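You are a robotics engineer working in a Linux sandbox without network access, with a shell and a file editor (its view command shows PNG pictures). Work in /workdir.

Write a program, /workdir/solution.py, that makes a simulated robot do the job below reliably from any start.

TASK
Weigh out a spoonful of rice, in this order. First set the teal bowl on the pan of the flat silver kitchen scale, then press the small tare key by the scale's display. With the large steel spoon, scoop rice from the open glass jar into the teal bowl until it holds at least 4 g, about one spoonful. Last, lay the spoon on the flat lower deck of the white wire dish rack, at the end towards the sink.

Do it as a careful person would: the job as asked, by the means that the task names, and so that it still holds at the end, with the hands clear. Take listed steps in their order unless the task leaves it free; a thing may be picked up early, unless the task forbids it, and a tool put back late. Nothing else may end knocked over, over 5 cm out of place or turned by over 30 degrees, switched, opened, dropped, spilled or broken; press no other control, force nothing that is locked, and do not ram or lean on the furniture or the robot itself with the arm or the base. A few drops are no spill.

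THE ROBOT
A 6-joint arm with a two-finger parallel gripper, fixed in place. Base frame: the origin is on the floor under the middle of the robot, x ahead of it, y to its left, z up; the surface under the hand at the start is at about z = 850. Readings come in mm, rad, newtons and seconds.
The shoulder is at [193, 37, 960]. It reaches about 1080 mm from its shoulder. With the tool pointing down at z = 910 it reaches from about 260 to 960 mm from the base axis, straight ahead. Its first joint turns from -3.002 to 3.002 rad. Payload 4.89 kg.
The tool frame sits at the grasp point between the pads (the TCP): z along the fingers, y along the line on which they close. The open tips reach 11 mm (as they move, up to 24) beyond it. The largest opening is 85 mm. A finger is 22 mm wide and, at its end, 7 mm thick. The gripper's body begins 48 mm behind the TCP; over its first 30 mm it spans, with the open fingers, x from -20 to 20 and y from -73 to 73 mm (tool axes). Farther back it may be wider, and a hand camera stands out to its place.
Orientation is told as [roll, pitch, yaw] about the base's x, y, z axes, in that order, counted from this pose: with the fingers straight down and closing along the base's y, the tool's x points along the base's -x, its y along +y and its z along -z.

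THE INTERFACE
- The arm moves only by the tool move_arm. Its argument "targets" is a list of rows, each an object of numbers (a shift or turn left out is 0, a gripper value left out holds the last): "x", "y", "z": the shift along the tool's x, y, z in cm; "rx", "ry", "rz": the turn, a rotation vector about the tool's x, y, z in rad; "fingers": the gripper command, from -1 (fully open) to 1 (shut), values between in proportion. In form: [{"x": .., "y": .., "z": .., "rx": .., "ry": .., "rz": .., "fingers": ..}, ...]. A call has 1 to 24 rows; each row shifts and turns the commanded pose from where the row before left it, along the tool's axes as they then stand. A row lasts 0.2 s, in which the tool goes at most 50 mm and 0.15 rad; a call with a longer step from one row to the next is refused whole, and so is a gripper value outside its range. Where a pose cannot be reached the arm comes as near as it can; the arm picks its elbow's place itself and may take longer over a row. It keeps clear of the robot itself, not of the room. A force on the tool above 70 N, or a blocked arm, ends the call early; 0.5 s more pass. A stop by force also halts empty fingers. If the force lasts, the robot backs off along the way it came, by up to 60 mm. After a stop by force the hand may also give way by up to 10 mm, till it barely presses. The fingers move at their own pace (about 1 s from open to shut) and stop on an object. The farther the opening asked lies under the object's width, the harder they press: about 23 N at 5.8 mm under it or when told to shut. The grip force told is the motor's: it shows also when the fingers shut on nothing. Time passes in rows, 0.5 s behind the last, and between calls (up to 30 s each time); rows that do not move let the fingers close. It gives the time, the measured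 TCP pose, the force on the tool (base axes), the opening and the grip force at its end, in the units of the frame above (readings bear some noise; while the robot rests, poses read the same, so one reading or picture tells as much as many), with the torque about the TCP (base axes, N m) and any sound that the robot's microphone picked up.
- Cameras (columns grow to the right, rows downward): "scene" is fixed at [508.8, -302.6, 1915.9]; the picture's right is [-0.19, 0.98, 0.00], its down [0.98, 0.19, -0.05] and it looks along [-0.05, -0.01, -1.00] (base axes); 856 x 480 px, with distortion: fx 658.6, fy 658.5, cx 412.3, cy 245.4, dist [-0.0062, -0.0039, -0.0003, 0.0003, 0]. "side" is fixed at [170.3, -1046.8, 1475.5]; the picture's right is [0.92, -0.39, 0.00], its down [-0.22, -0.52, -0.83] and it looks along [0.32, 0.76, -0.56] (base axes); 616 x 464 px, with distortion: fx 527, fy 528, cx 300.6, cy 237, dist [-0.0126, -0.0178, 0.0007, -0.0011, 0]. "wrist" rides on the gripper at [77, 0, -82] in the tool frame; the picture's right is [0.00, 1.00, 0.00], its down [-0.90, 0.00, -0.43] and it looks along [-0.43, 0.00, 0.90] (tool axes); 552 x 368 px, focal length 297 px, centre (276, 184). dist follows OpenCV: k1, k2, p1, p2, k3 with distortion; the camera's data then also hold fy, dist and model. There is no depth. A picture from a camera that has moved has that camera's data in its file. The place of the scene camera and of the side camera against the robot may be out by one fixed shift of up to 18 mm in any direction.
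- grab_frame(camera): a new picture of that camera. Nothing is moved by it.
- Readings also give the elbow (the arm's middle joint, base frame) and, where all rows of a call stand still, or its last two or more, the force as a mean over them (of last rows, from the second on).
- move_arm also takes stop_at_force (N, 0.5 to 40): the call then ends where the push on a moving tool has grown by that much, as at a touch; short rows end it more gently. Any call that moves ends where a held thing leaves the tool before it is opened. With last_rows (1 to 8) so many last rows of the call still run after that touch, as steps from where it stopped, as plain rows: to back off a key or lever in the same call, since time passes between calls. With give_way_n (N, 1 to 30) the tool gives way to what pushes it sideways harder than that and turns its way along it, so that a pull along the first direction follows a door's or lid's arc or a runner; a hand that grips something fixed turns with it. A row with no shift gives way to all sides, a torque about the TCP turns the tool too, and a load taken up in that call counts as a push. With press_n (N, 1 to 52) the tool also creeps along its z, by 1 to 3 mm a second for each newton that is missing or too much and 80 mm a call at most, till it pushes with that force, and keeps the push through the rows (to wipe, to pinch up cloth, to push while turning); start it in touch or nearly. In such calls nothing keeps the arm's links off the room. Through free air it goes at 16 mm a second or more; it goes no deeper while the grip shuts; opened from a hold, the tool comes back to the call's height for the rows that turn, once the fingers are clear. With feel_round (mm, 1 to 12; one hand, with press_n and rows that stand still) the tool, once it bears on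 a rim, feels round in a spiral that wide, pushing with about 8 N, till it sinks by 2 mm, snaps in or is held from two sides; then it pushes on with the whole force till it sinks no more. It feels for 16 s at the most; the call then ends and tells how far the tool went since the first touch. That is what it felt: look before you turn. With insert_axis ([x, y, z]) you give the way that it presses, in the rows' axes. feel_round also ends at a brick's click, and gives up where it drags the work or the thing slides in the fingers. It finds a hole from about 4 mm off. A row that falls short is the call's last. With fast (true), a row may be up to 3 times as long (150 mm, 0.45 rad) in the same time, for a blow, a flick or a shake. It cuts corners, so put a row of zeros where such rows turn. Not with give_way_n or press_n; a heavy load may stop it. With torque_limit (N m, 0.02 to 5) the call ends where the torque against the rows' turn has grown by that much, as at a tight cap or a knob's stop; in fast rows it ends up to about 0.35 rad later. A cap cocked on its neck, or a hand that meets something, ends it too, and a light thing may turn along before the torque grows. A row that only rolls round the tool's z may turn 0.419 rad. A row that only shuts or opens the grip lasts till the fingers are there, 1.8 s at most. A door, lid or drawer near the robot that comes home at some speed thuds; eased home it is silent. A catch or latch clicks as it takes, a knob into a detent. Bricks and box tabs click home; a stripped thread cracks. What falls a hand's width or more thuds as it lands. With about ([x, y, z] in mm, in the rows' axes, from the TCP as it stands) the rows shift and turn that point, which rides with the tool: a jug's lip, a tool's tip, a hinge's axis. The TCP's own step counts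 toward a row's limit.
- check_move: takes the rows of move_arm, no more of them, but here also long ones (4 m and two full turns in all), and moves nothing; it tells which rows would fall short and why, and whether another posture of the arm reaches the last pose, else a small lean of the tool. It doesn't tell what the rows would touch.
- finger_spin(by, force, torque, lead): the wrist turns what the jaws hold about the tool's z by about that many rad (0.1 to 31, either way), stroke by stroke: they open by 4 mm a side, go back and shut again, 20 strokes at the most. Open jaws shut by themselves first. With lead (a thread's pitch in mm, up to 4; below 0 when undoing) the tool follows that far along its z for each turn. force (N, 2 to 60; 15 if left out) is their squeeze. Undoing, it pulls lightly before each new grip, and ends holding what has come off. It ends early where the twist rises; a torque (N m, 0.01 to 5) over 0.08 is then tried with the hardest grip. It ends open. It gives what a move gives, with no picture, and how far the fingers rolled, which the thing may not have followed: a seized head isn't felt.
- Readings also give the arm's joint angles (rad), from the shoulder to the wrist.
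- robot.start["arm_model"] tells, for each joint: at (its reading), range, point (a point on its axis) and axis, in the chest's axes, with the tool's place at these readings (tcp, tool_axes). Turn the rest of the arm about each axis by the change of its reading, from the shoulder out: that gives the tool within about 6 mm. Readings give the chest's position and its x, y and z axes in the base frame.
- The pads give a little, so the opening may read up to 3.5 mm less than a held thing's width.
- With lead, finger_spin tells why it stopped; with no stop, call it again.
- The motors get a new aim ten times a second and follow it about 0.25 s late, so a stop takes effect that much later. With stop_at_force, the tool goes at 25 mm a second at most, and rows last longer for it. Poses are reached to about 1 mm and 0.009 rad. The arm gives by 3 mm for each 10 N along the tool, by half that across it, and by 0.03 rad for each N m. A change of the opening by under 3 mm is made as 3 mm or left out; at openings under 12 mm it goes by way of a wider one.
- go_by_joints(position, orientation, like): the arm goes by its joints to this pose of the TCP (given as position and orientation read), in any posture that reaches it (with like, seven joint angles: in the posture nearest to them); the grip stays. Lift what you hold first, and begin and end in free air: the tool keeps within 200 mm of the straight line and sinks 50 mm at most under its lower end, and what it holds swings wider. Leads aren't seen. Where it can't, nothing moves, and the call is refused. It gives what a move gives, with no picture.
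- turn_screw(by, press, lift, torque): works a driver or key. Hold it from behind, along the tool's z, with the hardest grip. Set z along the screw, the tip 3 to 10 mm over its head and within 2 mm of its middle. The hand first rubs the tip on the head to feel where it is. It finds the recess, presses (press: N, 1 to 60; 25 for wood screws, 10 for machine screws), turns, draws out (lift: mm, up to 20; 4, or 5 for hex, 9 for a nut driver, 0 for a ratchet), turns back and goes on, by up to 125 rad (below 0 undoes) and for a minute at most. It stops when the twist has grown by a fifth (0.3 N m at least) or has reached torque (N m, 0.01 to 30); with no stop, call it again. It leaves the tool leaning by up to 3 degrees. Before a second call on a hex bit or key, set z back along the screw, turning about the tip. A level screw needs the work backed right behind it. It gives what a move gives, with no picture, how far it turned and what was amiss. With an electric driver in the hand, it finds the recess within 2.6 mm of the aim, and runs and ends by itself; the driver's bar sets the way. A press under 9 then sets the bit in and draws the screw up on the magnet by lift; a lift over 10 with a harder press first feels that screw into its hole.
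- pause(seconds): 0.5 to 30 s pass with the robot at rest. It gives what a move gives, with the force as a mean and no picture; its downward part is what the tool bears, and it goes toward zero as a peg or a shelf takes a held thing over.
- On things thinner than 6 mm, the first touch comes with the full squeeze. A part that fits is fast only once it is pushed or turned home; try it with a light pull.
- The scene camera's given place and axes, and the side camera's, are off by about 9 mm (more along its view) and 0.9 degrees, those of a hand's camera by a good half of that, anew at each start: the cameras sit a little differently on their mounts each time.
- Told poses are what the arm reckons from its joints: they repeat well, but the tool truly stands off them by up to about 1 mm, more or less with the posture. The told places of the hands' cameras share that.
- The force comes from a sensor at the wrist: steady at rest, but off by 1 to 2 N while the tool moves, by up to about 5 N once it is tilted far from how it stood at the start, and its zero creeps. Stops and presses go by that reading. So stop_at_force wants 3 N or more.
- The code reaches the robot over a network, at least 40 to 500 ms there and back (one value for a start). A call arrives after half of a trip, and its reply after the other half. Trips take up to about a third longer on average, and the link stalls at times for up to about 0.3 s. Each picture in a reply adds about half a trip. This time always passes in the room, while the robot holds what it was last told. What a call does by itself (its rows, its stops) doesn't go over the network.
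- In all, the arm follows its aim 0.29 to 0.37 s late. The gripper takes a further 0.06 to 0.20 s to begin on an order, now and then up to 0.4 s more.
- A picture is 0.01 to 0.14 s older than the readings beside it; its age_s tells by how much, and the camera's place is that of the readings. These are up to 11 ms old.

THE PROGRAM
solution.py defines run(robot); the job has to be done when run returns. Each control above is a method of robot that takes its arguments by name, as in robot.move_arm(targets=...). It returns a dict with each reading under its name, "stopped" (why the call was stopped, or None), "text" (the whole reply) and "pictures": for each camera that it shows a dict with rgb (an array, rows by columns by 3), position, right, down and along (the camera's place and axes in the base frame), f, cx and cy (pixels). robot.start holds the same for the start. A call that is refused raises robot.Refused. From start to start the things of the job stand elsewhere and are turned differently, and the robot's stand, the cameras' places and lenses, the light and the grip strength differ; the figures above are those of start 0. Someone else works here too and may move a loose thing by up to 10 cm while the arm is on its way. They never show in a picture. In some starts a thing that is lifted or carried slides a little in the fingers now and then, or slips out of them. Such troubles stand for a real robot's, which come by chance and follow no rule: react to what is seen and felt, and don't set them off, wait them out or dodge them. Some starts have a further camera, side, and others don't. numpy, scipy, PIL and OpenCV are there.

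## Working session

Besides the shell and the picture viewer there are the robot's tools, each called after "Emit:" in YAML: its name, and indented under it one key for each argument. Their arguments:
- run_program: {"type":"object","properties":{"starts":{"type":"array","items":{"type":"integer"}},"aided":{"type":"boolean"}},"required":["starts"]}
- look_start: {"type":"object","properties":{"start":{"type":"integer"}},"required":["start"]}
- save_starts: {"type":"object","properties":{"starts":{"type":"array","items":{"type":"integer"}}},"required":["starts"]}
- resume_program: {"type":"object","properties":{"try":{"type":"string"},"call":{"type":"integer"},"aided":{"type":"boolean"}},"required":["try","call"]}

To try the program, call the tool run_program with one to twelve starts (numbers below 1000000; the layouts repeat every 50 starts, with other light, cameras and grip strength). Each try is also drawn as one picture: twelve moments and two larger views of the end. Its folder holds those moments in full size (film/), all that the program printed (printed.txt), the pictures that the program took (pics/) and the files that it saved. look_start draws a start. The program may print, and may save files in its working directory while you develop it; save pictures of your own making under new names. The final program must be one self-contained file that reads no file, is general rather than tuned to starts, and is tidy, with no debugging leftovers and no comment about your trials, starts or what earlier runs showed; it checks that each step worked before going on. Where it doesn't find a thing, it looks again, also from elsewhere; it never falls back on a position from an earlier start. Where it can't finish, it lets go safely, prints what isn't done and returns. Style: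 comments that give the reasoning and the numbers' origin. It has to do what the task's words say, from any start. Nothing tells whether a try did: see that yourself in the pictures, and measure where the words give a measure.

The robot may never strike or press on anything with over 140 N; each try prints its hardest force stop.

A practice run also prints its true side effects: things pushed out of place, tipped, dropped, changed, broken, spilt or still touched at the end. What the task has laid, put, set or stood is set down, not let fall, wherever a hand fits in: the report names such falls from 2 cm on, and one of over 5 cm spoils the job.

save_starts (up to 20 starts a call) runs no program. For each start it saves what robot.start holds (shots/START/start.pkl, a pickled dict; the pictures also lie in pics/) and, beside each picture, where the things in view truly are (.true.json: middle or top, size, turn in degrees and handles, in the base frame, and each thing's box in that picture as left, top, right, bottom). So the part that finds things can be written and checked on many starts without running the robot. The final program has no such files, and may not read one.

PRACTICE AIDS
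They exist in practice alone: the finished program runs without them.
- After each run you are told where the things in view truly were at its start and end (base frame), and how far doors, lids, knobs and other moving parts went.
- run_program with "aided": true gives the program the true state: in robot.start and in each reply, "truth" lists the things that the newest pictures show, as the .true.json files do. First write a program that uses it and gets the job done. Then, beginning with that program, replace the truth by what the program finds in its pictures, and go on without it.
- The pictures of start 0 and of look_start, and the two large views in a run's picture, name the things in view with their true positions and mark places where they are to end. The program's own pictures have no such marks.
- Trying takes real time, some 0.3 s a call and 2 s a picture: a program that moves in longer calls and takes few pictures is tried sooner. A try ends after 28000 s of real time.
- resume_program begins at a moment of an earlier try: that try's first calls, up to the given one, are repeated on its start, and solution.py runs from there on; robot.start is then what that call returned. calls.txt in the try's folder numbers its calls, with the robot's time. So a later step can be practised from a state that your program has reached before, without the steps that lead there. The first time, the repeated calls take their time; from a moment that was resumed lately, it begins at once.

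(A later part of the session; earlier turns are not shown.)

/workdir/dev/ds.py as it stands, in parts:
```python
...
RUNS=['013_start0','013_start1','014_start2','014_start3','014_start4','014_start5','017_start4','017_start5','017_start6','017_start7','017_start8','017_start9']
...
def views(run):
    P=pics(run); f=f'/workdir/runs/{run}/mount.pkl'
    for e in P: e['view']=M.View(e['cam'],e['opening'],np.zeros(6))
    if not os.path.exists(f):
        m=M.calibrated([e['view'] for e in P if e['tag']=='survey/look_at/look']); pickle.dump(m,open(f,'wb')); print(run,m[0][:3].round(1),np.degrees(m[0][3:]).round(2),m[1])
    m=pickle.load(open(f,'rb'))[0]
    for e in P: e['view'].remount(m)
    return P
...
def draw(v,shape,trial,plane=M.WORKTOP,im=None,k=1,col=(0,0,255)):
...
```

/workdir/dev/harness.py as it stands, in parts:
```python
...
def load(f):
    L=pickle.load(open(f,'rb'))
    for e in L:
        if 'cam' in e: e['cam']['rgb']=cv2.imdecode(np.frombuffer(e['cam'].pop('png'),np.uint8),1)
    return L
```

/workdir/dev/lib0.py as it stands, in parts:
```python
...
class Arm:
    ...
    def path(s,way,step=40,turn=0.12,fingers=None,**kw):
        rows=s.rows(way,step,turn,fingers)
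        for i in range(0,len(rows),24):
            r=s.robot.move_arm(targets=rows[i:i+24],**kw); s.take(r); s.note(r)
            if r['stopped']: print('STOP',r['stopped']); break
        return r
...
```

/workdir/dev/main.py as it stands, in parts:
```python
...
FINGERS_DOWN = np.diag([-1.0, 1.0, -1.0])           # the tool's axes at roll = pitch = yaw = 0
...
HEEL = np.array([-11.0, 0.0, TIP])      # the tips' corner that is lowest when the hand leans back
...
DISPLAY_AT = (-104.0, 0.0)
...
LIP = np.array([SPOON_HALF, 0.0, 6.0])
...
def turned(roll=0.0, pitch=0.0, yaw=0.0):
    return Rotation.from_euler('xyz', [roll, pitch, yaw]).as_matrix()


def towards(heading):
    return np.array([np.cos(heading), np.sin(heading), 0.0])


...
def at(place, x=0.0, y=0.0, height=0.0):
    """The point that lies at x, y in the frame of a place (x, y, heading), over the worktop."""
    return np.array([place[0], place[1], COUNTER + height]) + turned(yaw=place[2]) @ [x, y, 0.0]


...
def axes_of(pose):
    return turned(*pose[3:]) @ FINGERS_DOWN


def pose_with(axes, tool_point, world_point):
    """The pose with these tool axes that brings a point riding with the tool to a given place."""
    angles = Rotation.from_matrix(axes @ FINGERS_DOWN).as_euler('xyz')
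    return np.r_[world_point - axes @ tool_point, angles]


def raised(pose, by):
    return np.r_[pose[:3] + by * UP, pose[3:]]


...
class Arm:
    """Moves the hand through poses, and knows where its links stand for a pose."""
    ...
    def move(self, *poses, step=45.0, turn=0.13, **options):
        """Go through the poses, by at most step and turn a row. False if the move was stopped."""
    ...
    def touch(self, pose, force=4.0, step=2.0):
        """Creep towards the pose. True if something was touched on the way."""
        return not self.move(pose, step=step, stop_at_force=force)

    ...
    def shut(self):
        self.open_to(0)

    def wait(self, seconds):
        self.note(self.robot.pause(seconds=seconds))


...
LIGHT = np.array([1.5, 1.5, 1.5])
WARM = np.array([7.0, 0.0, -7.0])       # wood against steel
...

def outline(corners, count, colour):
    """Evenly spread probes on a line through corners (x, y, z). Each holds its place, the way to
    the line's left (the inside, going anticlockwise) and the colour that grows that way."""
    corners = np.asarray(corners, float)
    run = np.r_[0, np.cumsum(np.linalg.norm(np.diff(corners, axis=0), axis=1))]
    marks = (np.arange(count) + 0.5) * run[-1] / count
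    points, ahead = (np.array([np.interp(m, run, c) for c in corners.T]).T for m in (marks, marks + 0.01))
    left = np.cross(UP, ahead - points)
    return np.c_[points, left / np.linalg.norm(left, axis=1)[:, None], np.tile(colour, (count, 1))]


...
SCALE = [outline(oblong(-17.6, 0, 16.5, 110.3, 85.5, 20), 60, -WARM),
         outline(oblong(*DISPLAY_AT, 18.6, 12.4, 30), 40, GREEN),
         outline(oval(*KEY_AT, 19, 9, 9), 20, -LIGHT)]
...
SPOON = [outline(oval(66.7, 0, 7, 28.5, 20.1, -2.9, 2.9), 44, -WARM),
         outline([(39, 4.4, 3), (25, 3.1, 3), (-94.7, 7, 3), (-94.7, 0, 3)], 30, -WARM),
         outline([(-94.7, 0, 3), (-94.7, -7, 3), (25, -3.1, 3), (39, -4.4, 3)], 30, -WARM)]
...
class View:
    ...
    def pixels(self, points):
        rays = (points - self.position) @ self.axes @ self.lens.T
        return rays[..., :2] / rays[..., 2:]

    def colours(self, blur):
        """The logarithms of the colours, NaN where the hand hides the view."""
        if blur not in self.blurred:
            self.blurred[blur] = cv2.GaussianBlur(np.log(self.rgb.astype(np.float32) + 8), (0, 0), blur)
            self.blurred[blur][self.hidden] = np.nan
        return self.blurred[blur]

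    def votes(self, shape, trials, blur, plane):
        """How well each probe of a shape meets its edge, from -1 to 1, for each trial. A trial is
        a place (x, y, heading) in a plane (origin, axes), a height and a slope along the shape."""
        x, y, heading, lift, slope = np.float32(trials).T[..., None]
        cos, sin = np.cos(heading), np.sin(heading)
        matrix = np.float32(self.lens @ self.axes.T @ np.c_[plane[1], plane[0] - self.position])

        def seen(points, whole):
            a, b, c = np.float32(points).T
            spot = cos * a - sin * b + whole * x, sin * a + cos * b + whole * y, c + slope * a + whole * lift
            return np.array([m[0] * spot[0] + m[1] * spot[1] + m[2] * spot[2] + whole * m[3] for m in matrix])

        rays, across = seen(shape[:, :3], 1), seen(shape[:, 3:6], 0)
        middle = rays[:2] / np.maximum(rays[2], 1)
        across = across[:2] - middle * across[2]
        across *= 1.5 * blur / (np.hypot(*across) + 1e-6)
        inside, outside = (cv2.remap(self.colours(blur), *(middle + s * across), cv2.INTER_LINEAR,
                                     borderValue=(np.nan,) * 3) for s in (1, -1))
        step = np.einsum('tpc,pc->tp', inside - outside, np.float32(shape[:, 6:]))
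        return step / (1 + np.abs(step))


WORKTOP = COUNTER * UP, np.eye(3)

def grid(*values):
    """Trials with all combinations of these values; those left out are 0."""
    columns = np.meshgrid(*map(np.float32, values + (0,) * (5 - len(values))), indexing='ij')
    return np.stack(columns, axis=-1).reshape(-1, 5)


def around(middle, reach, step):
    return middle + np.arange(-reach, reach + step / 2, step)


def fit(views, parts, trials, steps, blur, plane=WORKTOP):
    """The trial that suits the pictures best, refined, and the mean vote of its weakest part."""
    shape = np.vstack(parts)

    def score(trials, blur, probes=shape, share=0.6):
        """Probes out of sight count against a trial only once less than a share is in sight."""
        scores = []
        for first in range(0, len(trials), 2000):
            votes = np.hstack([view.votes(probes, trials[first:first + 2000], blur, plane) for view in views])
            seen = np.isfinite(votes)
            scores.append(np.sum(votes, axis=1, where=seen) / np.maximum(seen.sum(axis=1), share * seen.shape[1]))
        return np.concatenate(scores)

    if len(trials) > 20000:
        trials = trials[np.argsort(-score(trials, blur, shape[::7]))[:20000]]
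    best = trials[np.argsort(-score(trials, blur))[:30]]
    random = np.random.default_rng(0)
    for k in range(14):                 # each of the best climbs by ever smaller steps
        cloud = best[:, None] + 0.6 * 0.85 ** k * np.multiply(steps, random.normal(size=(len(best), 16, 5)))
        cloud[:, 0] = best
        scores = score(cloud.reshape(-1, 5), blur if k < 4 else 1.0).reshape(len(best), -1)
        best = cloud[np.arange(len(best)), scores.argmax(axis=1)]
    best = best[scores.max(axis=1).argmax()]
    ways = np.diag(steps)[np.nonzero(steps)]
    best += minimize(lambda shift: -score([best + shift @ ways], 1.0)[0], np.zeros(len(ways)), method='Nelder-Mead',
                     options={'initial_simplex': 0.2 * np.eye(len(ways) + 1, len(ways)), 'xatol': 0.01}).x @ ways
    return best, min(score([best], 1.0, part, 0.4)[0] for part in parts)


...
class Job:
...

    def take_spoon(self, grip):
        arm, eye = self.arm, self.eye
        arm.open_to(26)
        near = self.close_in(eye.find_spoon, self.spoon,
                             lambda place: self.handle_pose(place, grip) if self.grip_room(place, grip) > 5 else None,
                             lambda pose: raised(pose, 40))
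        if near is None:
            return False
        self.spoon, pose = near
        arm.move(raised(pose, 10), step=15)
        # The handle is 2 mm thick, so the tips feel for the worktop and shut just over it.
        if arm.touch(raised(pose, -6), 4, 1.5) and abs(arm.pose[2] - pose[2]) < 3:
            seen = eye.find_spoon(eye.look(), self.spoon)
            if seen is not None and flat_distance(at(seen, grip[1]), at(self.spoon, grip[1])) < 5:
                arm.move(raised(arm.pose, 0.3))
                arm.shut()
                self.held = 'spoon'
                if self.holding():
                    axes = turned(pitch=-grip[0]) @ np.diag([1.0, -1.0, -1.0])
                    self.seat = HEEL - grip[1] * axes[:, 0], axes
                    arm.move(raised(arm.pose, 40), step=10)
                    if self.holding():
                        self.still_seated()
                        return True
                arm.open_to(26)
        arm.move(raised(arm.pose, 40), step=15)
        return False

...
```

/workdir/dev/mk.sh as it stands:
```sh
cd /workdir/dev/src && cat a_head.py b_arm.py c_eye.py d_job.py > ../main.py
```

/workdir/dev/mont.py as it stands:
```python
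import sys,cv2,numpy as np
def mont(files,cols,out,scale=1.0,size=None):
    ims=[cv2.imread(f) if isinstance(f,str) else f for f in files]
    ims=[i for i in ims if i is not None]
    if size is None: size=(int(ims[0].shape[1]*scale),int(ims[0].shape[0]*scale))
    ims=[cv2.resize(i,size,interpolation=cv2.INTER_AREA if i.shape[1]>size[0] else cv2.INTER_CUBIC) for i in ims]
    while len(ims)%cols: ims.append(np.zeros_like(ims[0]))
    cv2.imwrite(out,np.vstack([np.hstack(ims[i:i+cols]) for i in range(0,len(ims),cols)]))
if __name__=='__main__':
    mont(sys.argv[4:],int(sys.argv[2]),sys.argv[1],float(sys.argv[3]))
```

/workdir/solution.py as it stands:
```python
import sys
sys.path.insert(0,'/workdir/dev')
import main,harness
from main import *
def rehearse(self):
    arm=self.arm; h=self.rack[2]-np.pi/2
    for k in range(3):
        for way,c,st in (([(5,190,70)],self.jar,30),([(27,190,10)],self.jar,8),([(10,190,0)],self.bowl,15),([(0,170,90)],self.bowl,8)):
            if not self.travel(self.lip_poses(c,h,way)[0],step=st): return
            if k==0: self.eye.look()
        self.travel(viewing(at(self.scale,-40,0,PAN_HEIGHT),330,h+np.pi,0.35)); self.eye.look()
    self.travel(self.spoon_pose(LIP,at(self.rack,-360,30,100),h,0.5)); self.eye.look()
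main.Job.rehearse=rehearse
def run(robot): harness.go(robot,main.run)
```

View /workdir/dev/m1.png

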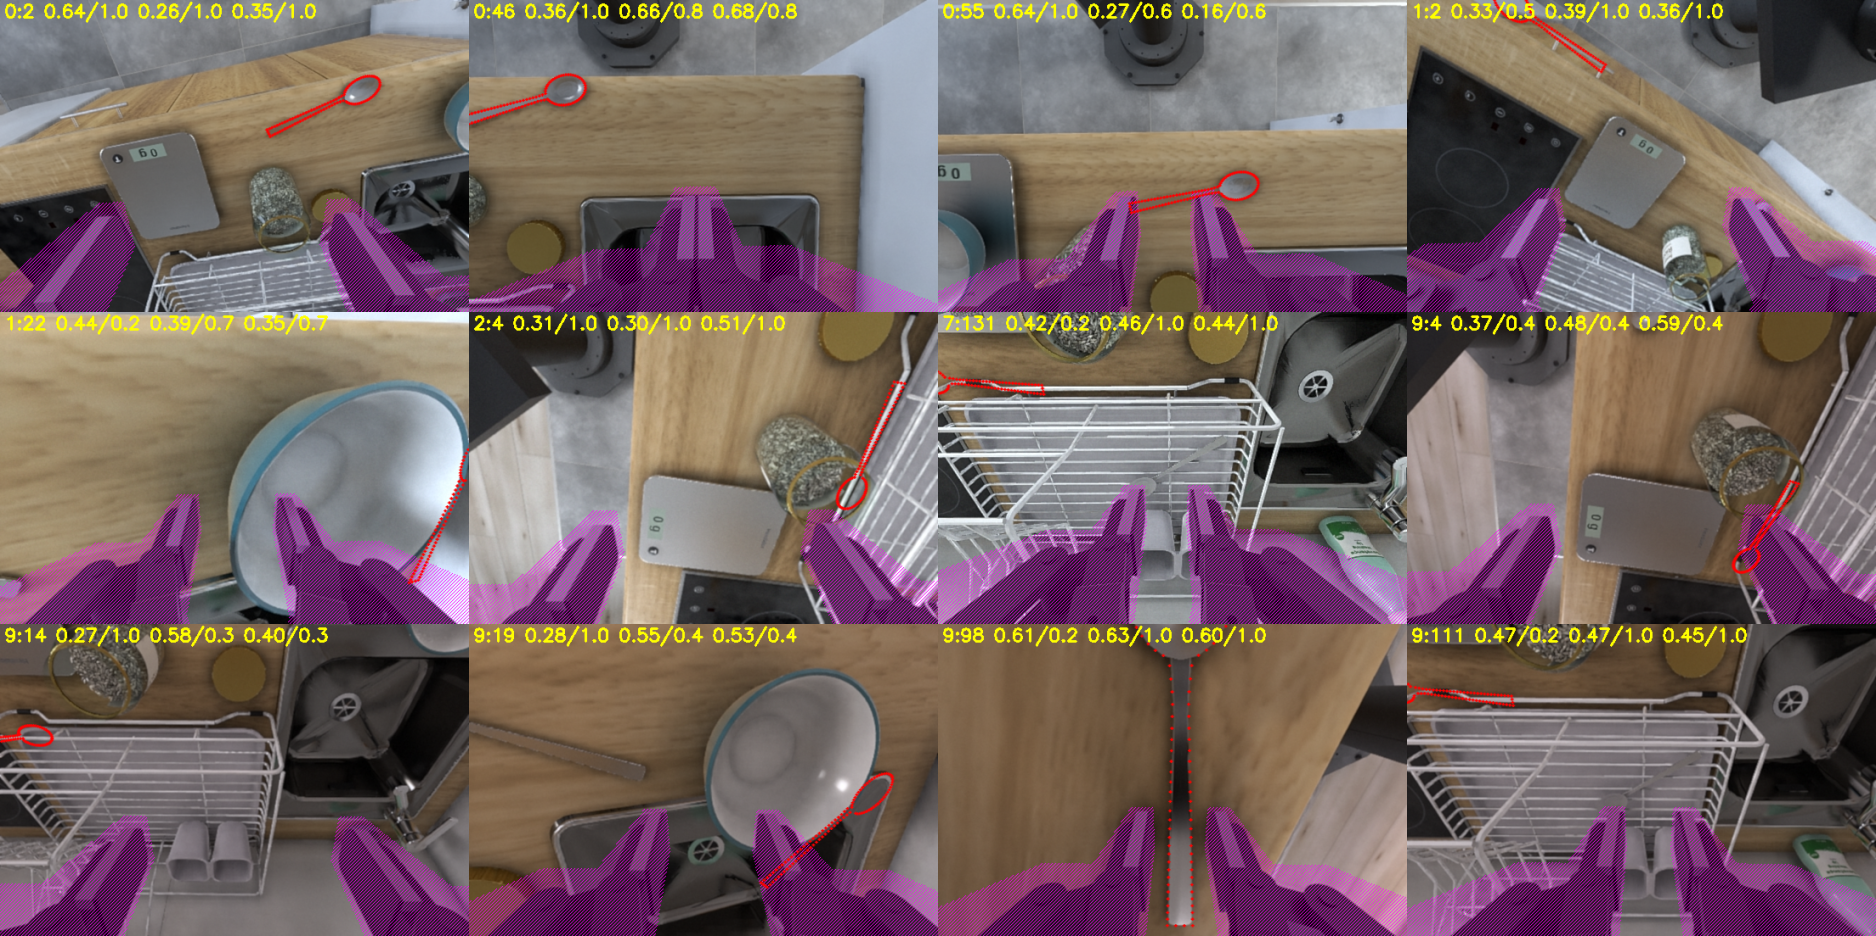

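```bash
cd /workdir/dev; python3 - <<'EOF'
s=open('src/c_eye.py').read()
a=s.index("        inside, outside = (cv2.remap"); b=s.index("WORKTOP =")
s=s[:a]+'''
        def change(way):
            ahead, behind = (cv2.remap(self.colours(blur), *(middle + s * way), cv2.INTER_LINEAR,
                                       borderValue=(np.nan,) * 3) for s in (1, -1))
            return ahead - behind

        if shape[:, 6:].any():
            return bounded(np.einsum('tpc,pc->tp', change(across), np.float32(shape[:, 6:])))
        # With no colour given any edge will do, but not a speckle that changes along it as well.
        over, along = (bounded(np.linalg.norm(change(way) @ ANY_COLOUR, axis=2))
                       for way in (across, np.array([across[1], -across[0]])))
        return over - along


def bounded(step):
    return step / (1 + np.abs(step))


'''+s[b:]
s=s.replace("\n\n\ndef outline(","\nANY_COLOUR = np.float32([2 * LIGHT, WARM]).T\n\n\ndef outline(",1)
s+='''

def find_in_hand(view, along, seat):
    """How the spoon sits between the pads, which let it slide and pivot in their own plane only."""
    sideways = np.array([(1, 0, 0), (0, 0, 1), (0, -1, 0)], float)      # from the spoon's axes to the plane's
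    parts = [np.c_[(part[:, :3] - (along, 0, 0)) @ sideways.T, part[:, 3:6] @ sideways.T, 0 * part[:, 6:]]
             for part in SPOON]
    plane = np.array([(1, 0, 0), (0, 0, 1), (0, -1, 0)], float)
    origin, axes = seat
    x, y, _ = (origin + along * axes[:, 0]) @ plane
    heading = -np.arctan2(axes[2, 0], axes[0, 0])
    trials = grid(around(x, 12, 2), around(y, 12, 2), around(heading - 0.12, 0.3, 0.01))
    (x, y, heading, lift, slope), score = fit([view], parts, trials, (2, 2, 0.01, 0.5, 0.005), 2.0,
                                              (view.tool[0], view.tool[1] @ plane))
    axes = plane @ turned(0, -slope, heading) @ sideways
    return (plane @ (x, y, lift) - along * axes[:, 0], axes), score
'''
open('src/c_eye.py','w').write(s)
EOF
sh mk.sh; cat > evh.py <<'EOF'
import ds,sys,time,numpy as np,pickle,cv2
from main import *
from mont import mont
def drawseat(v,seat,k=1):
    return ds.draw(v,SPOON,np.zeros(5),(v.tool[0]+v.tool[1]@seat[0],v.tool[1]@seat[1]),im=cv2.resize(v.rgb[:,:,::-1],None,fx=k,fy=k,interpolation=cv2.INTER_CUBIC),k=k)
ims=[]
for r in sys.argv[1:]:
    out=[]
    for e in ds.views(r):
        v=e['view']; t=e['truth'].get('spoon')
        if not(9<e['opening']<14) or 'bowl/carry' in e['tag'] or 'spoon' not in e['fresh']: continue
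        P,R=v.tool; c=R.T@(t['centre']-P)
        if 'take_spoon' in e['tag']:
            x=R.T@towards(np.radians(t['yaw'])); lean=np.arctan2(x[2],x[0]); axes=turned(pitch=-lean)@np.diag([1.,-1,-1]); along=(HEEL-c)@axes[:,0]
            seat=HEEL-along*axes[:,0],axes
        t0=time.time(); seat,sc=find_in_hand(v,along,seat)
        d=seat[1].T@(seat[0]+3*seat[1][:,2]-c); tilt=np.degrees(np.arccos((R@seat[1])[2,2]))
        out.append(f"{e['n']}:s{sc:.2f} a{np.degrees(np.arctan2(seat[1][2,0],seat[1][0,0])):.0f} d{d[0]:.1f},{d[1]:.1f},{d[2]:.1f} t{tilt-t['tilt']:.1f}")
        if np.abs(d).max()>2.5 or abs(tilt-t['tilt'])>2:
            im=drawseat(v,seat)[:,150:400].copy(); cv2.putText(im,f"{r[-1]}:{e['n']}",(5,20),0,0.7,(0,255,255),2); ims.append(im)
    print(r,round(time.time()-t0,1),' | '.join(out))
if ims: mont(ims[:21],7,'m1.png',1.1)
EOF
python3 evh.py 017_start4 017_start5 017_start6 017_start7 017_start8 017_start9
```

```text
017_start4 0.3 58:s0.32 a54 d1.1,0.5,-2.3 t1.5 | 60:s0.29 a63 d-3.6,-0.9,8.3 t4.1 | 62:s0.20 a62 d-0.2,-0.9,-1.9 t-0.8 | 64:s0.25 a53 d3.8,-0.7,-7.9 t-5.8 | 67:s0.17 a62 d3.7,-0.7,-6.4 t-3.9 | 69:s0.20 a54 d6.2,-0.1,-14.1 t-12.0 | 76:s0.17 a65 d8.8,-0.0,-15.3 t-5.4 | 83:s0.19 a67 d8.7,-0.2,-15.7 t-5.7 | 85:s0.20 a71 d2.7,-0.9,-4.2 t-1.5 | 87:s0.28 a65 d-14.2,1.2,-1.1 t-5.3 | 104:s0.46 a7 d0.3,-0.2,-11.8 t1.6 | 106:s0.22 a17 d6.5,0.7,-24.7 t5.1
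017_start5 0.2 56:s0.33 a53 d0.0,-0.0,-3.0 t2.2 | 58:s0.22 a58 d0.4,-0.0,-3.4 t-0.8 | 60:s0.25 a56 d7.1,-0.2,-10.6 t-2.6 | 62:s0.27 a56 d-0.7,0.4,-2.2 t-2.8 | 65:s0.21 a60 d0.8,0.2,-2.8 t-2.4 | 67:s0.22 a59 d2.4,-0.4,-8.3 t-4.0 | 74:s0.16 a67 d6.4,-0.4,-11.5 t-3.6
017_start6 0.4 56:s0.31 a51 d1.0,0.2,-6.7 t4.8 | 59:s0.24 a59 d1.0,0.0,-3.9 t-2.1 | 61:s0.24 a59 d1.8,-0.1,-4.5 t-2.1 | 63:s0.23 a49 d0.0,-0.4,-8.4 t0.8 | 66:s0.21 a65 d5.2,-0.1,-9.8 t-2.7 | 68:s0.20 a67 d15.8,0.6,-11.9 t-1.2 | 75:s0.16 a67 d5.2,0.3,-10.9 t-6.1
017_start7 0.3 56:s0.41 a11 d0.7,0.0,-10.7 t6.3 | 59:s0.39 a17 d1.0,-0.4,-12.3 t-4.2 | 76:s0.31 a56 d-5.3,-0.2,3.4 t0.7 | 78:s0.26 a55 d0.7,0.4,-3.1 t-0.7 | 80:s0.30 a54 d11.2,-0.5,-10.8 t-1.8 | 82:s0.29 a52 d17.6,-0.6,-21.3 t4.1 | 85:s0.29 a50 d10.1,0.2,-17.0 t-5.5 | 87:s0.24 a48 d11.4,0.2,-23.2 t-7.5 | 94:s0.15 a51 d4.7,0.1,-21.0 t-16.6 | 101:s0.14 a65 d10.5,-0.0,-21.2 t-8.2 | 103:s0.16 a71 d6.3,-1.0,-8.5 t-4.5 | 105:s0.28 a68 d-10.5,-0.5,-2.0 t-3.4 | 122:s0.44 a10 d-0.5,-1.0,-6.3 t3.7 | 124:s0.24 a21 d2.6,-0.1,-25.6 t7.8
017_start8 0.3 56:s0.29 a54 d0.8,0.8,-3.3 t1.4 | 58:s0.28 a56 d0.2,1.3,0.1 t0.0 | 60:s0.19 a53 d-0.0,-0.0,-4.6 t-2.4 | 62:s0.26 a53 d-5.7,0.4,-2.4 t2.8 | 65:s0.19 a48 d-1.8,-0.2,-12.9 t-8.1 | 67:s0.23 a52 d-1.2,-0.2,-5.6 t-3.5 | 74:s0.31 a55 d0.3,0.2,-2.3 t-1.0 | 81:s0.29 a56 d0.2,0.5,-0.6 t0.0 | 83:s0.31 a56 d-9.1,0.4,6.5 t0.2 | 85:s0.28 a56 d-1.0,0.5,-0.6 tnan | 102:s0.37 a8 d0.5,0.1,-16.8 t1.8 | 104:s0.12 a24 d13.9,-0.0,-41.9 t10.7
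017_start9 0.3 56:s0.31 a56 d0.7,-0.7,-1.2 t0.1 | 58:s0.28 a55 d0.9,0.2,-1.5 t-0.6 | 60:s0.12 a58 d-0.0,0.9,4.5 t2.6 | 62:s0.28 a53 d-1.6,0.2,-4.4 t3.2 | 65:s0.28 a56 d16.1,0.1,-9.2 t0.9 | 67:s0.29 a53 d1.0,-0.8,-4.0 t-3.2 | 74:s0.27 a57 d0.5,-0.6,1.2 t0.9 | 81:s0.25 a53 d1.2,-0.5,-5.7 t-3.1 | 83:s0.30 a54 d-7.8,-0.9,4.2 t-2.1 | 85:s0.29 a57 d-0.2,-0.3,1.9 t0.0 | 102:s0.24 a6 d2.0,-1.3,-17.2 t0.2 | 104:s0.13 a21 d2.6,-0.8,-42.9 t7.4/workdir/dev/evh.py:17: RuntimeWarning: invalid value encountered in arccos
  d=seat[1].T@(seat[0]+3*seat[1][:,2]-c); tilt=np.degrees(np.arccos((R@seat[1])[2,2]))
```

View /workdir/dev/m1.png

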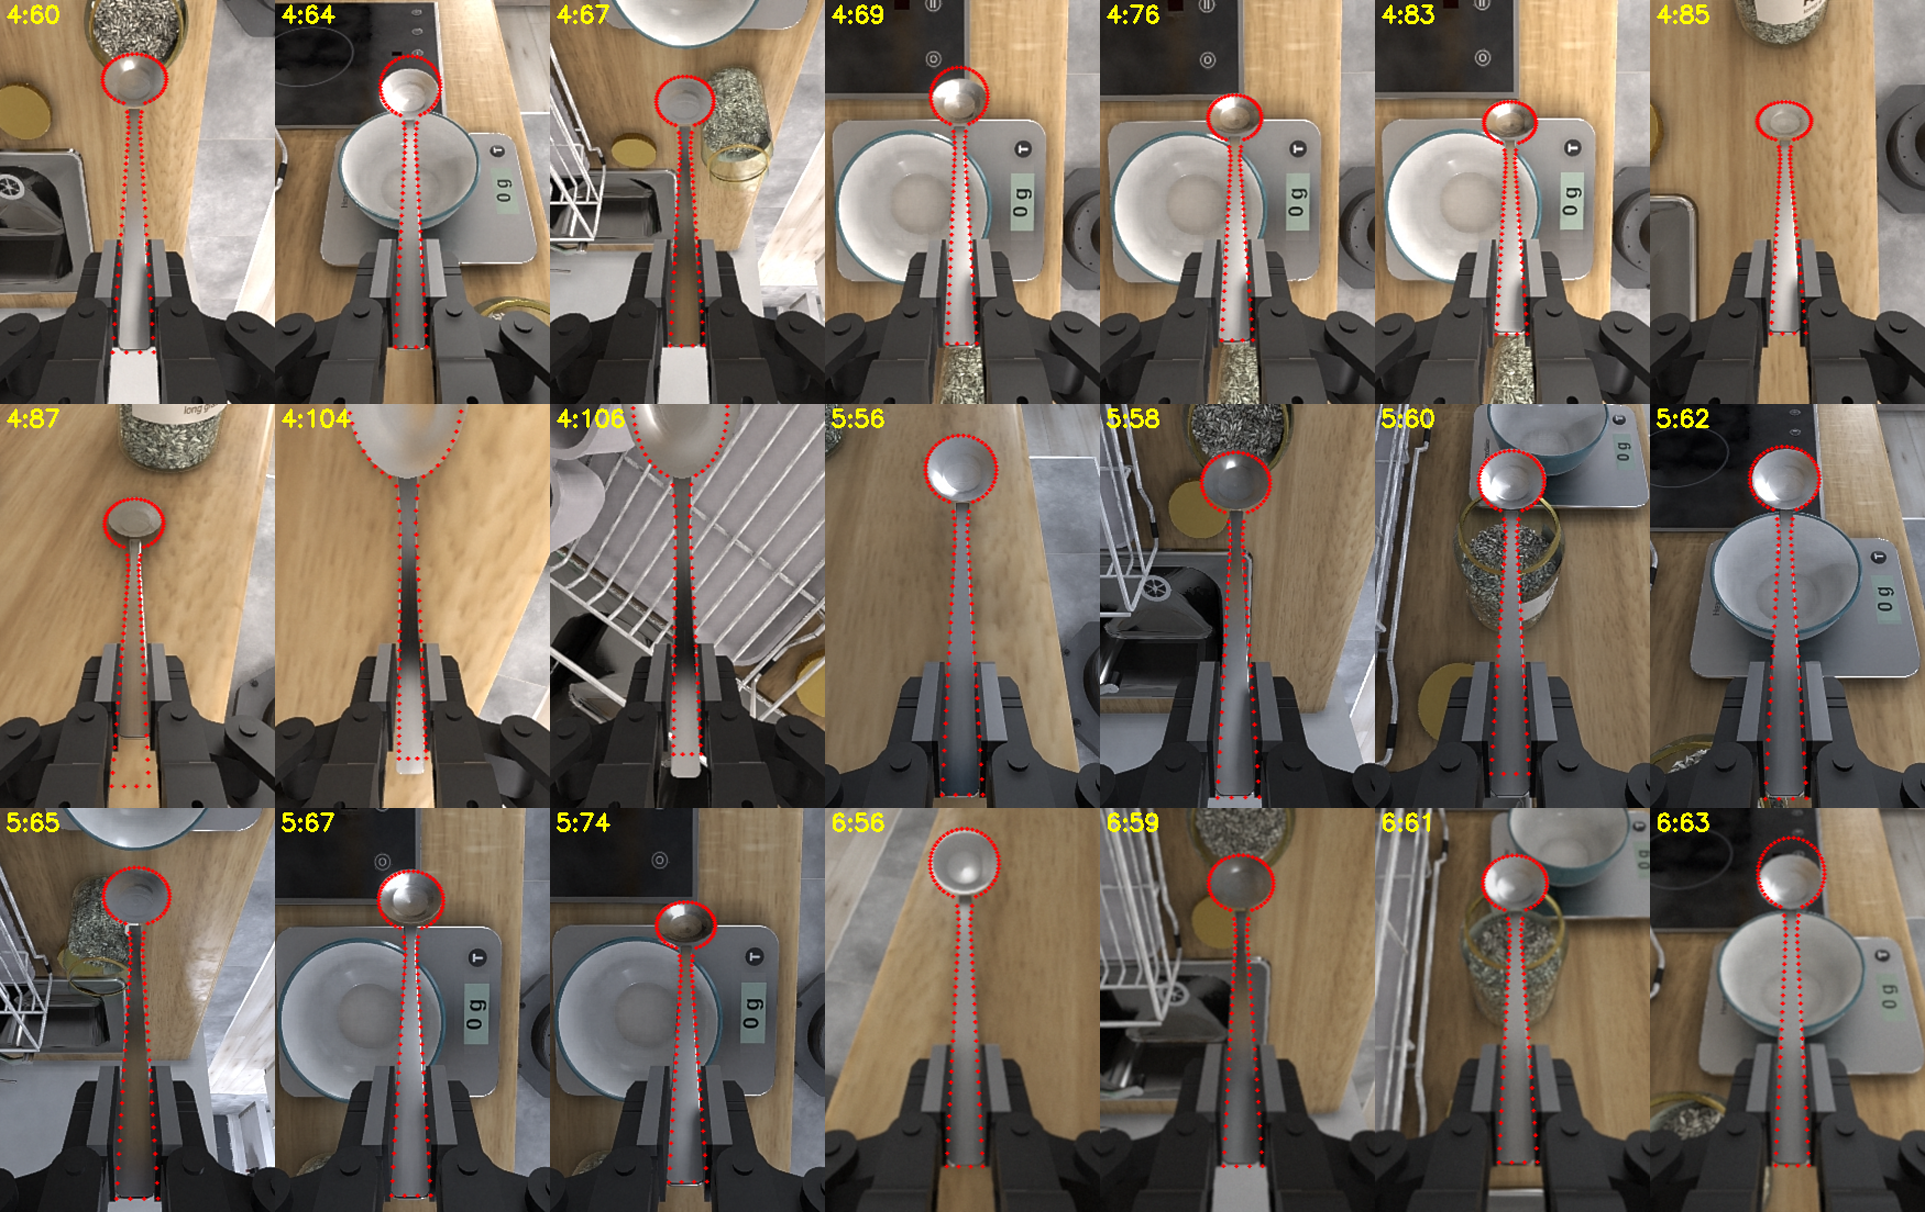

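```bash
cd /workdir/dev; cat > inh.py <<'EOF'
import harness,sys,numpy as np
from main import *
def true_seat(t,P,R,guess):
    """seat from centre, yaw and unsigned tilt, assuming the spoon stays in the pads' plane"""
    c=R.T@(np.array(t['centre'])-P); L=guess+np.linspace(-0.5,0.5,1001); best=None
    A=[turned(pitch=-l)@np.diag([1.,-1,-1]) for l in L]
    err=np.array([abs(np.degrees(np.arccos(np.clip((R@a)[2,2],-1,1)))-t['tilt'])+ 0.03*np.degrees(abs(l-guess))+0.002*np.linalg.norm(HEEL-c-((HEEL-c)@a[:,0])*a[:,0])**2 for a,l in zip(A,L)])
    k=err.argmin(); return (c-3*A[k][:,2],A[k]),L[k]
if __name__=='__main__':
  for r in sys.argv[1:]:
    L=harness.load(f'../runs/{r}/log.pkl'); out=[]; last=None; lean=None
    for e in L:
        if 'position' not in e or 'spoon' not in e['fresh']: continue
        if not(9<e['opening']<14) or e['tag'].startswith('set_bowl'): lean=None; continue
        pose=np.r_[e['position'],e['orientation']]; R=axes_of(pose); t=e['truth']['spoon']
        if lean is None: x=R.T@towards(np.radians(t['yaw'])); lean=np.arctan2(x[2],x[0]); out.append('\n  GRIP')
        (o,A),lean=true_seat(t,pose[:3],R,lean); h=A.T@(HEEL-o); cur=np.r_[np.degrees(lean),h[0],h[2]]
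        if last is None or np.abs(cur-last).max()>1.6: out.append(f"{e['n']}:a{cur[0]:.0f} heel {h[0]:.1f},{h[2]:.1f} dip{np.degrees(-np.arcsin((R@A)[2,0])):.0f} o{e['opening']} t{e['time_s']:.0f}|"); last=cur
    print(r,*out)
EOF
python3 inh.py 017_start4 017_start5 017_start6 017_start7 017_start8
```

```text
017_start4 
  GRIP 56:a56 heel -64.5,0.4 dip-0 o12.2 t92| 59:a59 heel -64.1,-0.2 dip73 o12.2 t99| 61:a63 heel -64.0,0.7 dip17 o12.2 t105| 65:a66 heel -64.7,0.4 dip82 o12.2 t115| 70:a71 heel -65.3,1.0 dip85 o12.2 t124| 82:a73 heel -68.9,0.5 dip53 o12.2 t168| 86:a71 heel -68.5,1.0 dip15 o12.2 t175| 88:a58 heel -69.0,0.9 dip3 o12.2 t177| 89:a55 heel -69.2,0.8 dip0 o12.2 t180| 
  GRIP 102:a6 heel -45.2,0.3 dip0 o12.2 t202| 105:a6 heel -44.9,2.2 dip0 o12.2 t209| 108:a7 heel -45.0,-0.3 dip0 o12.2 t216|
017_start5 
  GRIP 54:a55 heel -64.6,0.1 dip-0 o12.0 t83| 57:a58 heel -63.7,0.0 dip73 o12.0 t89| 63:a62 heel -63.6,1.1 dip78 o12.0 t105| 69:a68 heel -63.9,0.1 dip22 o12.0 t119| 73:a71 heel -66.5,1.3 dip51 o12.0 t133| 76:a74 heel -66.8,0.5 dip29 o12.0 t141| 77:a101 heel -33.8,-10.2 dip45 o12.4 t145|
017_start6 
  GRIP 54:a56 heel -64.3,-0.2 dip-0 o12.0 t81| 57:a61 heel -65.6,-0.1 dip59 o12.0 t88| 64:a68 heel -65.1,-0.9 dip87 o12.0 t105| 74:a73 heel -66.0,-0.6 dip53 o12.0 t132| 78:a101 heel -33.0,-11.9 dip45 o12.8 t145|
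017_start7 
  GRIP 54:a17 heel -15.4,0.2 dip-0 o12.1 t80| 57:a11 heel -15.4,3.0 dip-6 o12.1 t87| 61:a17 heel -16.6,0.4 dip-0 o12.1 t92| 
  GRIP 74:a56 heel -63.5,-0.3 dip-0 o12.1 t113| 88:a65 heel -63.6,0.2 dip79 o12.1 t142| 89:a68 heel -64.0,0.3 dip22 o12.1 t148| 98:a74 heel -63.7,0.3 dip89 o12.1 t179| 102:a76 heel -63.5,0.2 dip49 o12.1 t187| 104:a72 heel -64.1,0.6 dip16 o12.1 t190| 106:a60 heel -64.5,-0.7 dip4 o12.1 t192| 107:a55 heel -65.1,0.1 dip0 o12.1 t194| 
  GRIP 120:a6 heel -44.5,0.1 dip0 o12.1 t214| 125:a10 heel -43.5,0.1 dip4 o12.1 t224| 126:a6 heel -43.5,-0.8 dip0 o12.1 t227|
017_start8 
  GRIP 54:a56 heel -64.2,0.3 dip0 o12.0 t85| 86:a55 heel -64.1,2.0 dip-1 o12.0 t167| 87:a56 heel -63.9,0.1 dip-0 o12.0 t170| 
  GRIP 100:a6 heel -46.5,0.3 dip0 o12.0 t191| 105:a3 heel -46.2,2.2 dip-3 o12.0 t201| 106:a5 heel -45.7,-0.1 dip-0 o12.0 t204|
```

```bash
cd /workdir/dev; python3 - <<'EOF'
s=open('src/c_eye.py').read()
a=s.index("def find_in_hand")
s=s[:a]+'''def seat_of(grip):
    """The held spoon's origin and axes in the tool's frame."""
    lean, along = grip
    axes = turned(pitch=-lean) @ np.diag([1.0, -1.0, -1.0])
    return HEEL - along * axes[:, 0], axes


def find_in_hand(view, grip):
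    """The grip as it is now. The pads let the spoon pivot about their heel, and slide a little."""
    lean, along = grip
    on_edge = turned(roll=np.pi / 2)                    # this makes the pads' plane that of the trials
    parts = [np.c_[(part[:, :3] - (along, 0, 0)) @ on_edge, part[:, 3:6] @ on_edge, 0 * part[:, 6:]]
             for part in (SPOON[0], np.vstack([*SPOON[1:], HANDLE_END]))]
    place, axes = view.tool
    plane = place + axes @ HEEL, axes @ seat_of(grip)[1] @ on_edge
    trials = grid(around(0, 6, 1), 0, around(-0.15, 0.45, 0.005), (-0.5, 0, 0.5))
    found, score = fit([view], parts, trials, (1, 0, 0.005, 0.5, 0.005), 1.5, plane, COST)
    return (lean - found[2], along - found[0]), score
COST=(0.0006, 0, 0.1, 0.005, 50)
HANDLE_END = outline([(-94.7, 5, 3), (-94.7, -5, 3)], 12, -WARM)
'''
s=s.replace("def fit(views, parts, trials, steps, blur, plane=WORKTOP):","def fit(views, parts, trials, steps, blur, plane=WORKTOP, doubts=(0, 0, 0, 0, 0)):")
s=s.replace("        return np.concatenate(scores)\n","        return np.concatenate(scores) - np.square(trials) @ doubts\n")
open('src/c_eye.py','w').write(s)
EOF
sh mk.sh; cat > evh.py <<'EOF'
import ds,sys,time,numpy as np,pickle,cv2,main
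from main import *
from mont import mont
from inh import true_seat
def drawseat(v,seat,k=1):
    return ds.draw(v,SPOON,np.zeros(5),(v.tool[0]+v.tool[1]@seat[0],v.tool[1]@seat[1]),im=cv2.resize(v.rgb[:,:,::-1],None,fx=k,fy=k,interpolation=cv2.INTER_CUBIC),k=k)
if __name__=='__main__':
  ims=[]; E=[]
  for r in sys.argv[1:]:
    out=[]
    for e in ds.views(r):
        v=e['view']; t=e['truth'].get('spoon')
        if not(9<e['opening']<14) or 'bowl/carry' in e['tag'] or 'spoon' not in e['fresh']: continue
        P,R=v.tool; c=R.T@(t['centre']-P)
        if 'take_spoon' in e['tag']:
            x=R.T@towards(np.radians(t['yaw'])); lean=np.arctan2(x[2],x[0]); axes=turned(pitch=-lean)@np.diag([1.,-1,-1]); grip=(lean,(HEEL-c)@axes[:,0]); tl=lean
        (o,A),tl=true_seat(t,P,R,tl)
        grip,sc=find_in_hand(v,grip); seat=seat_of(grip)
        d=A.T@(seat[0]+seat[1]@LIP-o-A@LIP); E.append(np.r_[d,grip[0]])
        out.append(f"{e['n']}:s{sc:.2f} a{np.degrees(grip[0]):.0f} d{d[0]:.1f},{d[2]:.1f}")
        if np.abs(d[[0,2]]).max()>3:
            im=drawseat(v,seat)[:,150:400].copy(); cv2.putText(im,f"{r[-1]}:{e['n']}",(5,20),0,0.7,(0,255,255),2); ims.append(im)
    print(r,' | '.join(out))
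  E=np.array(E); E=E[E[:,3]>0.8]; print('mean',E.mean(0).round(2),'sd',E.std(0).round(2))
  if ims: mont(ims[:21],7,'m1.png',1.1)
EOF
python3 evh.py 017_start4 017_start5 017_start6 017_start7 017_start8 017_start9
```

```text
017_start4 58:s0.27 a56 d-0.1,0.1 | 60:s0.30 a58 d-0.3,0.4 | 62:s0.23 a62 d-0.7,1.5 | 64:s0.24 a62 d-0.8,4.3 | 67:s0.17 a66 d-0.8,0.7 | 69:s0.20 a65 d0.8,3.7 | 76:s0.15 a71 d0.5,-2.4 | 83:s0.17 a73 d-1.9,-1.5 | 85:s0.20 a73 d-1.7,-0.5 | 87:s0.20 a72 d-1.2,-3.7 | 104:s0.49 a7 d0.5,-2.1 | 106:s0.31 a7 d-0.7,-0.1
017_start5 56:s0.33 a56 d-0.0,0.1 | 58:s0.23 a59 d0.2,-0.5 | 60:s0.25 a59 d-0.8,-0.4 | 62:s0.30 a57 d-3.4,3.8 | 65:s0.21 a63 d-0.3,-1.0 | 67:s0.20 a62 d1.1,1.8 | 74:s0.16 a72 d-0.3,-2.5
017_start6 56:s0.31 a55 d0.7,1.4 | 59:s0.23 a61 d0.4,1.6 | 61:s0.26 a62 d0.6,-1.0 | 63:s0.24 a62 d-1.2,0.1 | 66:s0.20 a69 d0.5,-2.3 | 68:s0.17 a68 d-0.3,-0.8 | 75:s0.16 a73 d-1.2,-1.8
017_start7 56:s0.50 a18 d0.7,-2.1 | 59:s0.51 a24 d-0.7,-19.2 | 76:s0.31 a55 d-0.8,-0.4 | 78:s0.26 a56 d-0.4,-2.1 | 80:s0.27 a55 d0.1,-0.1 | 82:s0.32 a55 d-0.1,0.8 | 85:s0.28 a55 d-0.5,0.1 | 87:s0.30 a56 d-0.1,-1.5 | 94:s0.13 a69 d-0.6,-2.3 | 101:s0.15 a74 d-0.7,-2.3 | 103:s0.16 a77 d-1.1,-2.5 | 105:s0.23 a76 d-1.3,-10.2 | 122:s0.34 a7 d-0.7,-2.0 | 124:s0.17 a6 d0.0,0.3
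017_start8 56:s0.30 a56 d-0.1,-0.0 | 58:s0.27 a56 d0.2,-0.7 | 60:s0.23 a55 d-0.0,0.0 | 62:s0.31 a55 d0.2,2.0 | 65:s0.23 a56 d0.1,-0.9 | 67:s0.28 a56 d-0.3,-1.0 | 74:s0.28 a56 d0.1,-0.6 | 81:s0.28 a57 d0.1,-1.2 | 83:s0.29 a56 d-0.3,-2.0 | 85:s0.28 a56 d-0.9,-2.3 | 102:s0.40 a7 d-0.3,-2.2 | 104:s0.26 a9 d0.6,-9.0
017_start9 56:s0.29 a56 d0.5,-1.8 | 58:s0.27 a56 d0.3,-0.7 | 60:s0.30 a55 d0.7,0.4 | 62:s0.31 a55 d0.5,1.8 | 65:s0.22 a57 d0.7,-2.7 | 67:s0.27 a56 d0.5,0.1 | 74:s0.25 a56 d0.4,-0.1 | 81:s0.25 a56 d0.4,-0.5 | 83:s0.26 a56 d1.0,0.3 | 85:s0.28 a56 d-0.0,-2.6 | 102:s0.24 a6 d1.0,-1.8 | 104:s0.19 a5 d0.4,1.6
mean [-0.22  0.41 -0.59  1.06] sd [0.8  0.43 2.13 0.12]
```

View /workdir/dev/m1.png

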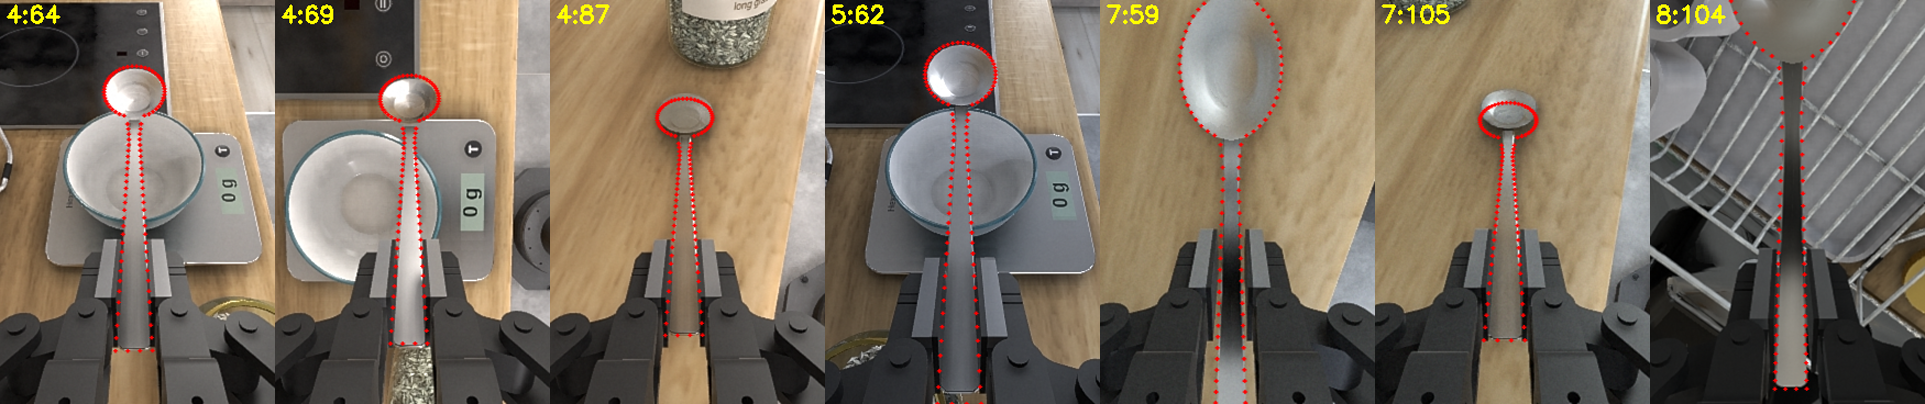

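```bash
cd /workdir; cp solution.py dev/sol_rehearse.py; cat > solution.py <<'EOF'
import sys
sys.path.insert(0,'/workdir/dev')
import main,harness
from main import *
def exp(robot):
    arm=Arm(robot)
    t=robot.truth['kitchen scale pan']; sc=np.r_[t['top'][:2],np.radians(t['yaw']+90)]
    arm.shut()
    p=pose_with(turned(0,0.25,sc[2])@FINGERS_DOWN,HEEL,at(sc,-35,0,18))
    arm.move(np.r_[arm.pose[:2],1150,arm.pose[3:]],raised(p,200),raised(p,8))
    arm.touch(raised(p,-5),3,1)
    for k in range(16):
        robot.grab_frame(camera='wrist')
        arm.move(raised(arm.pose,-0.35 if k<9 else 0.2)); arm.wait(1.0)
        if abs(arm.reply['wrist_force'][2])>22: arm.move(raised(arm.pose,2))
    arm.move(raised(p,100))
def run(robot): harness.go(robot,exp)
EOF
```

```text
(no output)
```

Emit:
run_program:
  starts: [8]
  aided: true

```text
start 8: the program ran to its end; ended at 57 s after 52 calls; force stops 0; side effects: none; picture: runs/018_start8/film.png
truly, at the start (base frame, mm): bowl middle [610.0, -155.0, 880.0], turned -178.0 degrees; kitchen scale pan top [170.0, -564.0, 868.0], turned -138.0 degrees; kitchen scale tare button middle [59.0, -524.0, 869.0], slid to -0.0 (shut 0.0, open 2.0); spoon middle [385.0, -279.0, 853.0], turned -133.0 degrees; rice jar middle [289.0, -434.0, 924.0], turned -80.0 degrees; dish rack top [551.0, -618.0, 901.0], turned -138.0 degrees; lid middle [462.0, -425.0, 858.0], turned 132.0 degrees
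truly, at the end (base frame, mm): bowl middle [610.0, -155.0, 880.0], turned -178.0 degrees; kitchen scale pan top [170.0, -564.0, 868.0], turned -138.0 degrees; kitchen scale tare button middle [59.0, -524.0, 869.0], slid to -0.0 (shut 0.0, open 2.0); spoon middle [385.0, -279.0, 853.0], turned -133.0 degrees; rice jar middle [289.0, -434.0, 924.0], turned -80.0 degrees; dish rack top [551.0, -618.0, 901.0], turned -138.0 degrees; kitchen scale middle [158.0, -551.0, 859.0], turned -138.0 degrees; hob power key middle [51.0, -654.0, 856.0], slid to -0.0 (shut 0.0, open 2.0); back ring key middle [11.0, -691.0, 856.0], slid to -0.0 (shut 0.0, open 2.0); hob minus key middle [-71.0, -765.0, 856.0], slid to -0.0 (shut 0.0, open 2.0); lid middle [462.0, -425.0, 858.0], turned 132.0 degrees; hob plus key middle [-112.0, -801.0, 856.0], slid to -0.0 (shut 0.0, open 2.0); dish rack middle [497.0, -707.0, 988.0], turned -138.0 degrees; drip tray middle [497.0, -707.0, 869.0], turned -138.0 degrees
truly, parts that move: kitchen scale tare button slides from 0 (shut) to 2 (open) mm: -0 at the start, -0 to -0 on the way, -0 at the end; hob power key slides from 0 (shut) to 2 (open) mm: -0 at the start, -0 to -0 on the way, -0 at the end; back ring key slides from 0 (shut) to 2 (open) mm: -0 at the start, -0 to -0 on the way, -0 at the end; front ring key slides from 0 (shut) to 2 (open) mm: -0 at the start, -0 to -0 on the way, -0 at the end; hob minus key slides from 0 (shut) to 2 (open) mm: -0 at the start, -0 to -0 on the way, -0 at the end; hob plus key slides from 0 (shut) to 2 (open) mm: -0 at the start, -0 to -0 on the way, -0 at the end
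calls 53 pics 17 t 57.0 real 145
```

```bash
cd /workdir/dev; cat > strips.py <<'EOF'
import ds,cv2,numpy as np,pickle,glob
from main import *
def strip(v,sc,res=0.25):
    xs,ys=np.meshgrid(np.arange(12,-12,-res)-res/2,np.arange(29,-29,-res)-res/2,indexing='ij')
    P=at(sc,*DISPLAY_AT,18.6)+np.stack([xs,ys,0*xs],-1)@turned(yaw=sc[2]).T
    u=np.float32(v.pixels(P)); return cv2.remap(v.rgb,u,None,cv2.INTER_CUBIC)
def disp(v,near):
    p,s=fit([v],SCALE[1:],grid(around(near[0],12,1),around(near[1],12,1),around(near[2],0.03,0.01)),(1,1,0.01,0,0),1.5); return p,s
if __name__=='__main__':
    from mont import mont
    m=pickle.load(open('../runs/017_start8/mount.pkl','rb')); pickle.dump(m,open('../runs/018_start8/mount.pkl','wb'))
    ims=[]
    for e in ds.views('018_start8')[1:]:
        p,s=disp(e['view'],ds.place(e,'kitchen scale pan')); ims.append(strip(e['view'],p))
    for r in ds.RUNS[6:]:
        for e in ds.views(r):
            if 'read_scale' in e['tag'] or e['n'] in(67,68,69,87) and 'rehearse' in e['tag']:
                p,s=disp(e['view'],ds.place(e,'kitchen scale pan')); ims.append(strip(e['view'],p))
    mont([i[:,:,::-1] for i in ims],8,'m1.png',1)
EOF
python3 strips.py; ls ../runs/010_start0/pics | head -50
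```

```text
184_wrist.json
184_wrist.png
200_wrist.json
200_wrist.png
207_wrist.json
207_wrist.png
208_side.json
208_side.png
225_wrist.json
225_wrist.png
232_wrist.json
232_wrist.png
233_side.json
233_side.png
251_wrist.json
251_wrist.png
258_wrist.json
258_wrist.png
259_side.json
259_side.png
277_wrist.json
277_wrist.png
283_wrist.json
283_wrist.png
284_side.json
284_side.png
```

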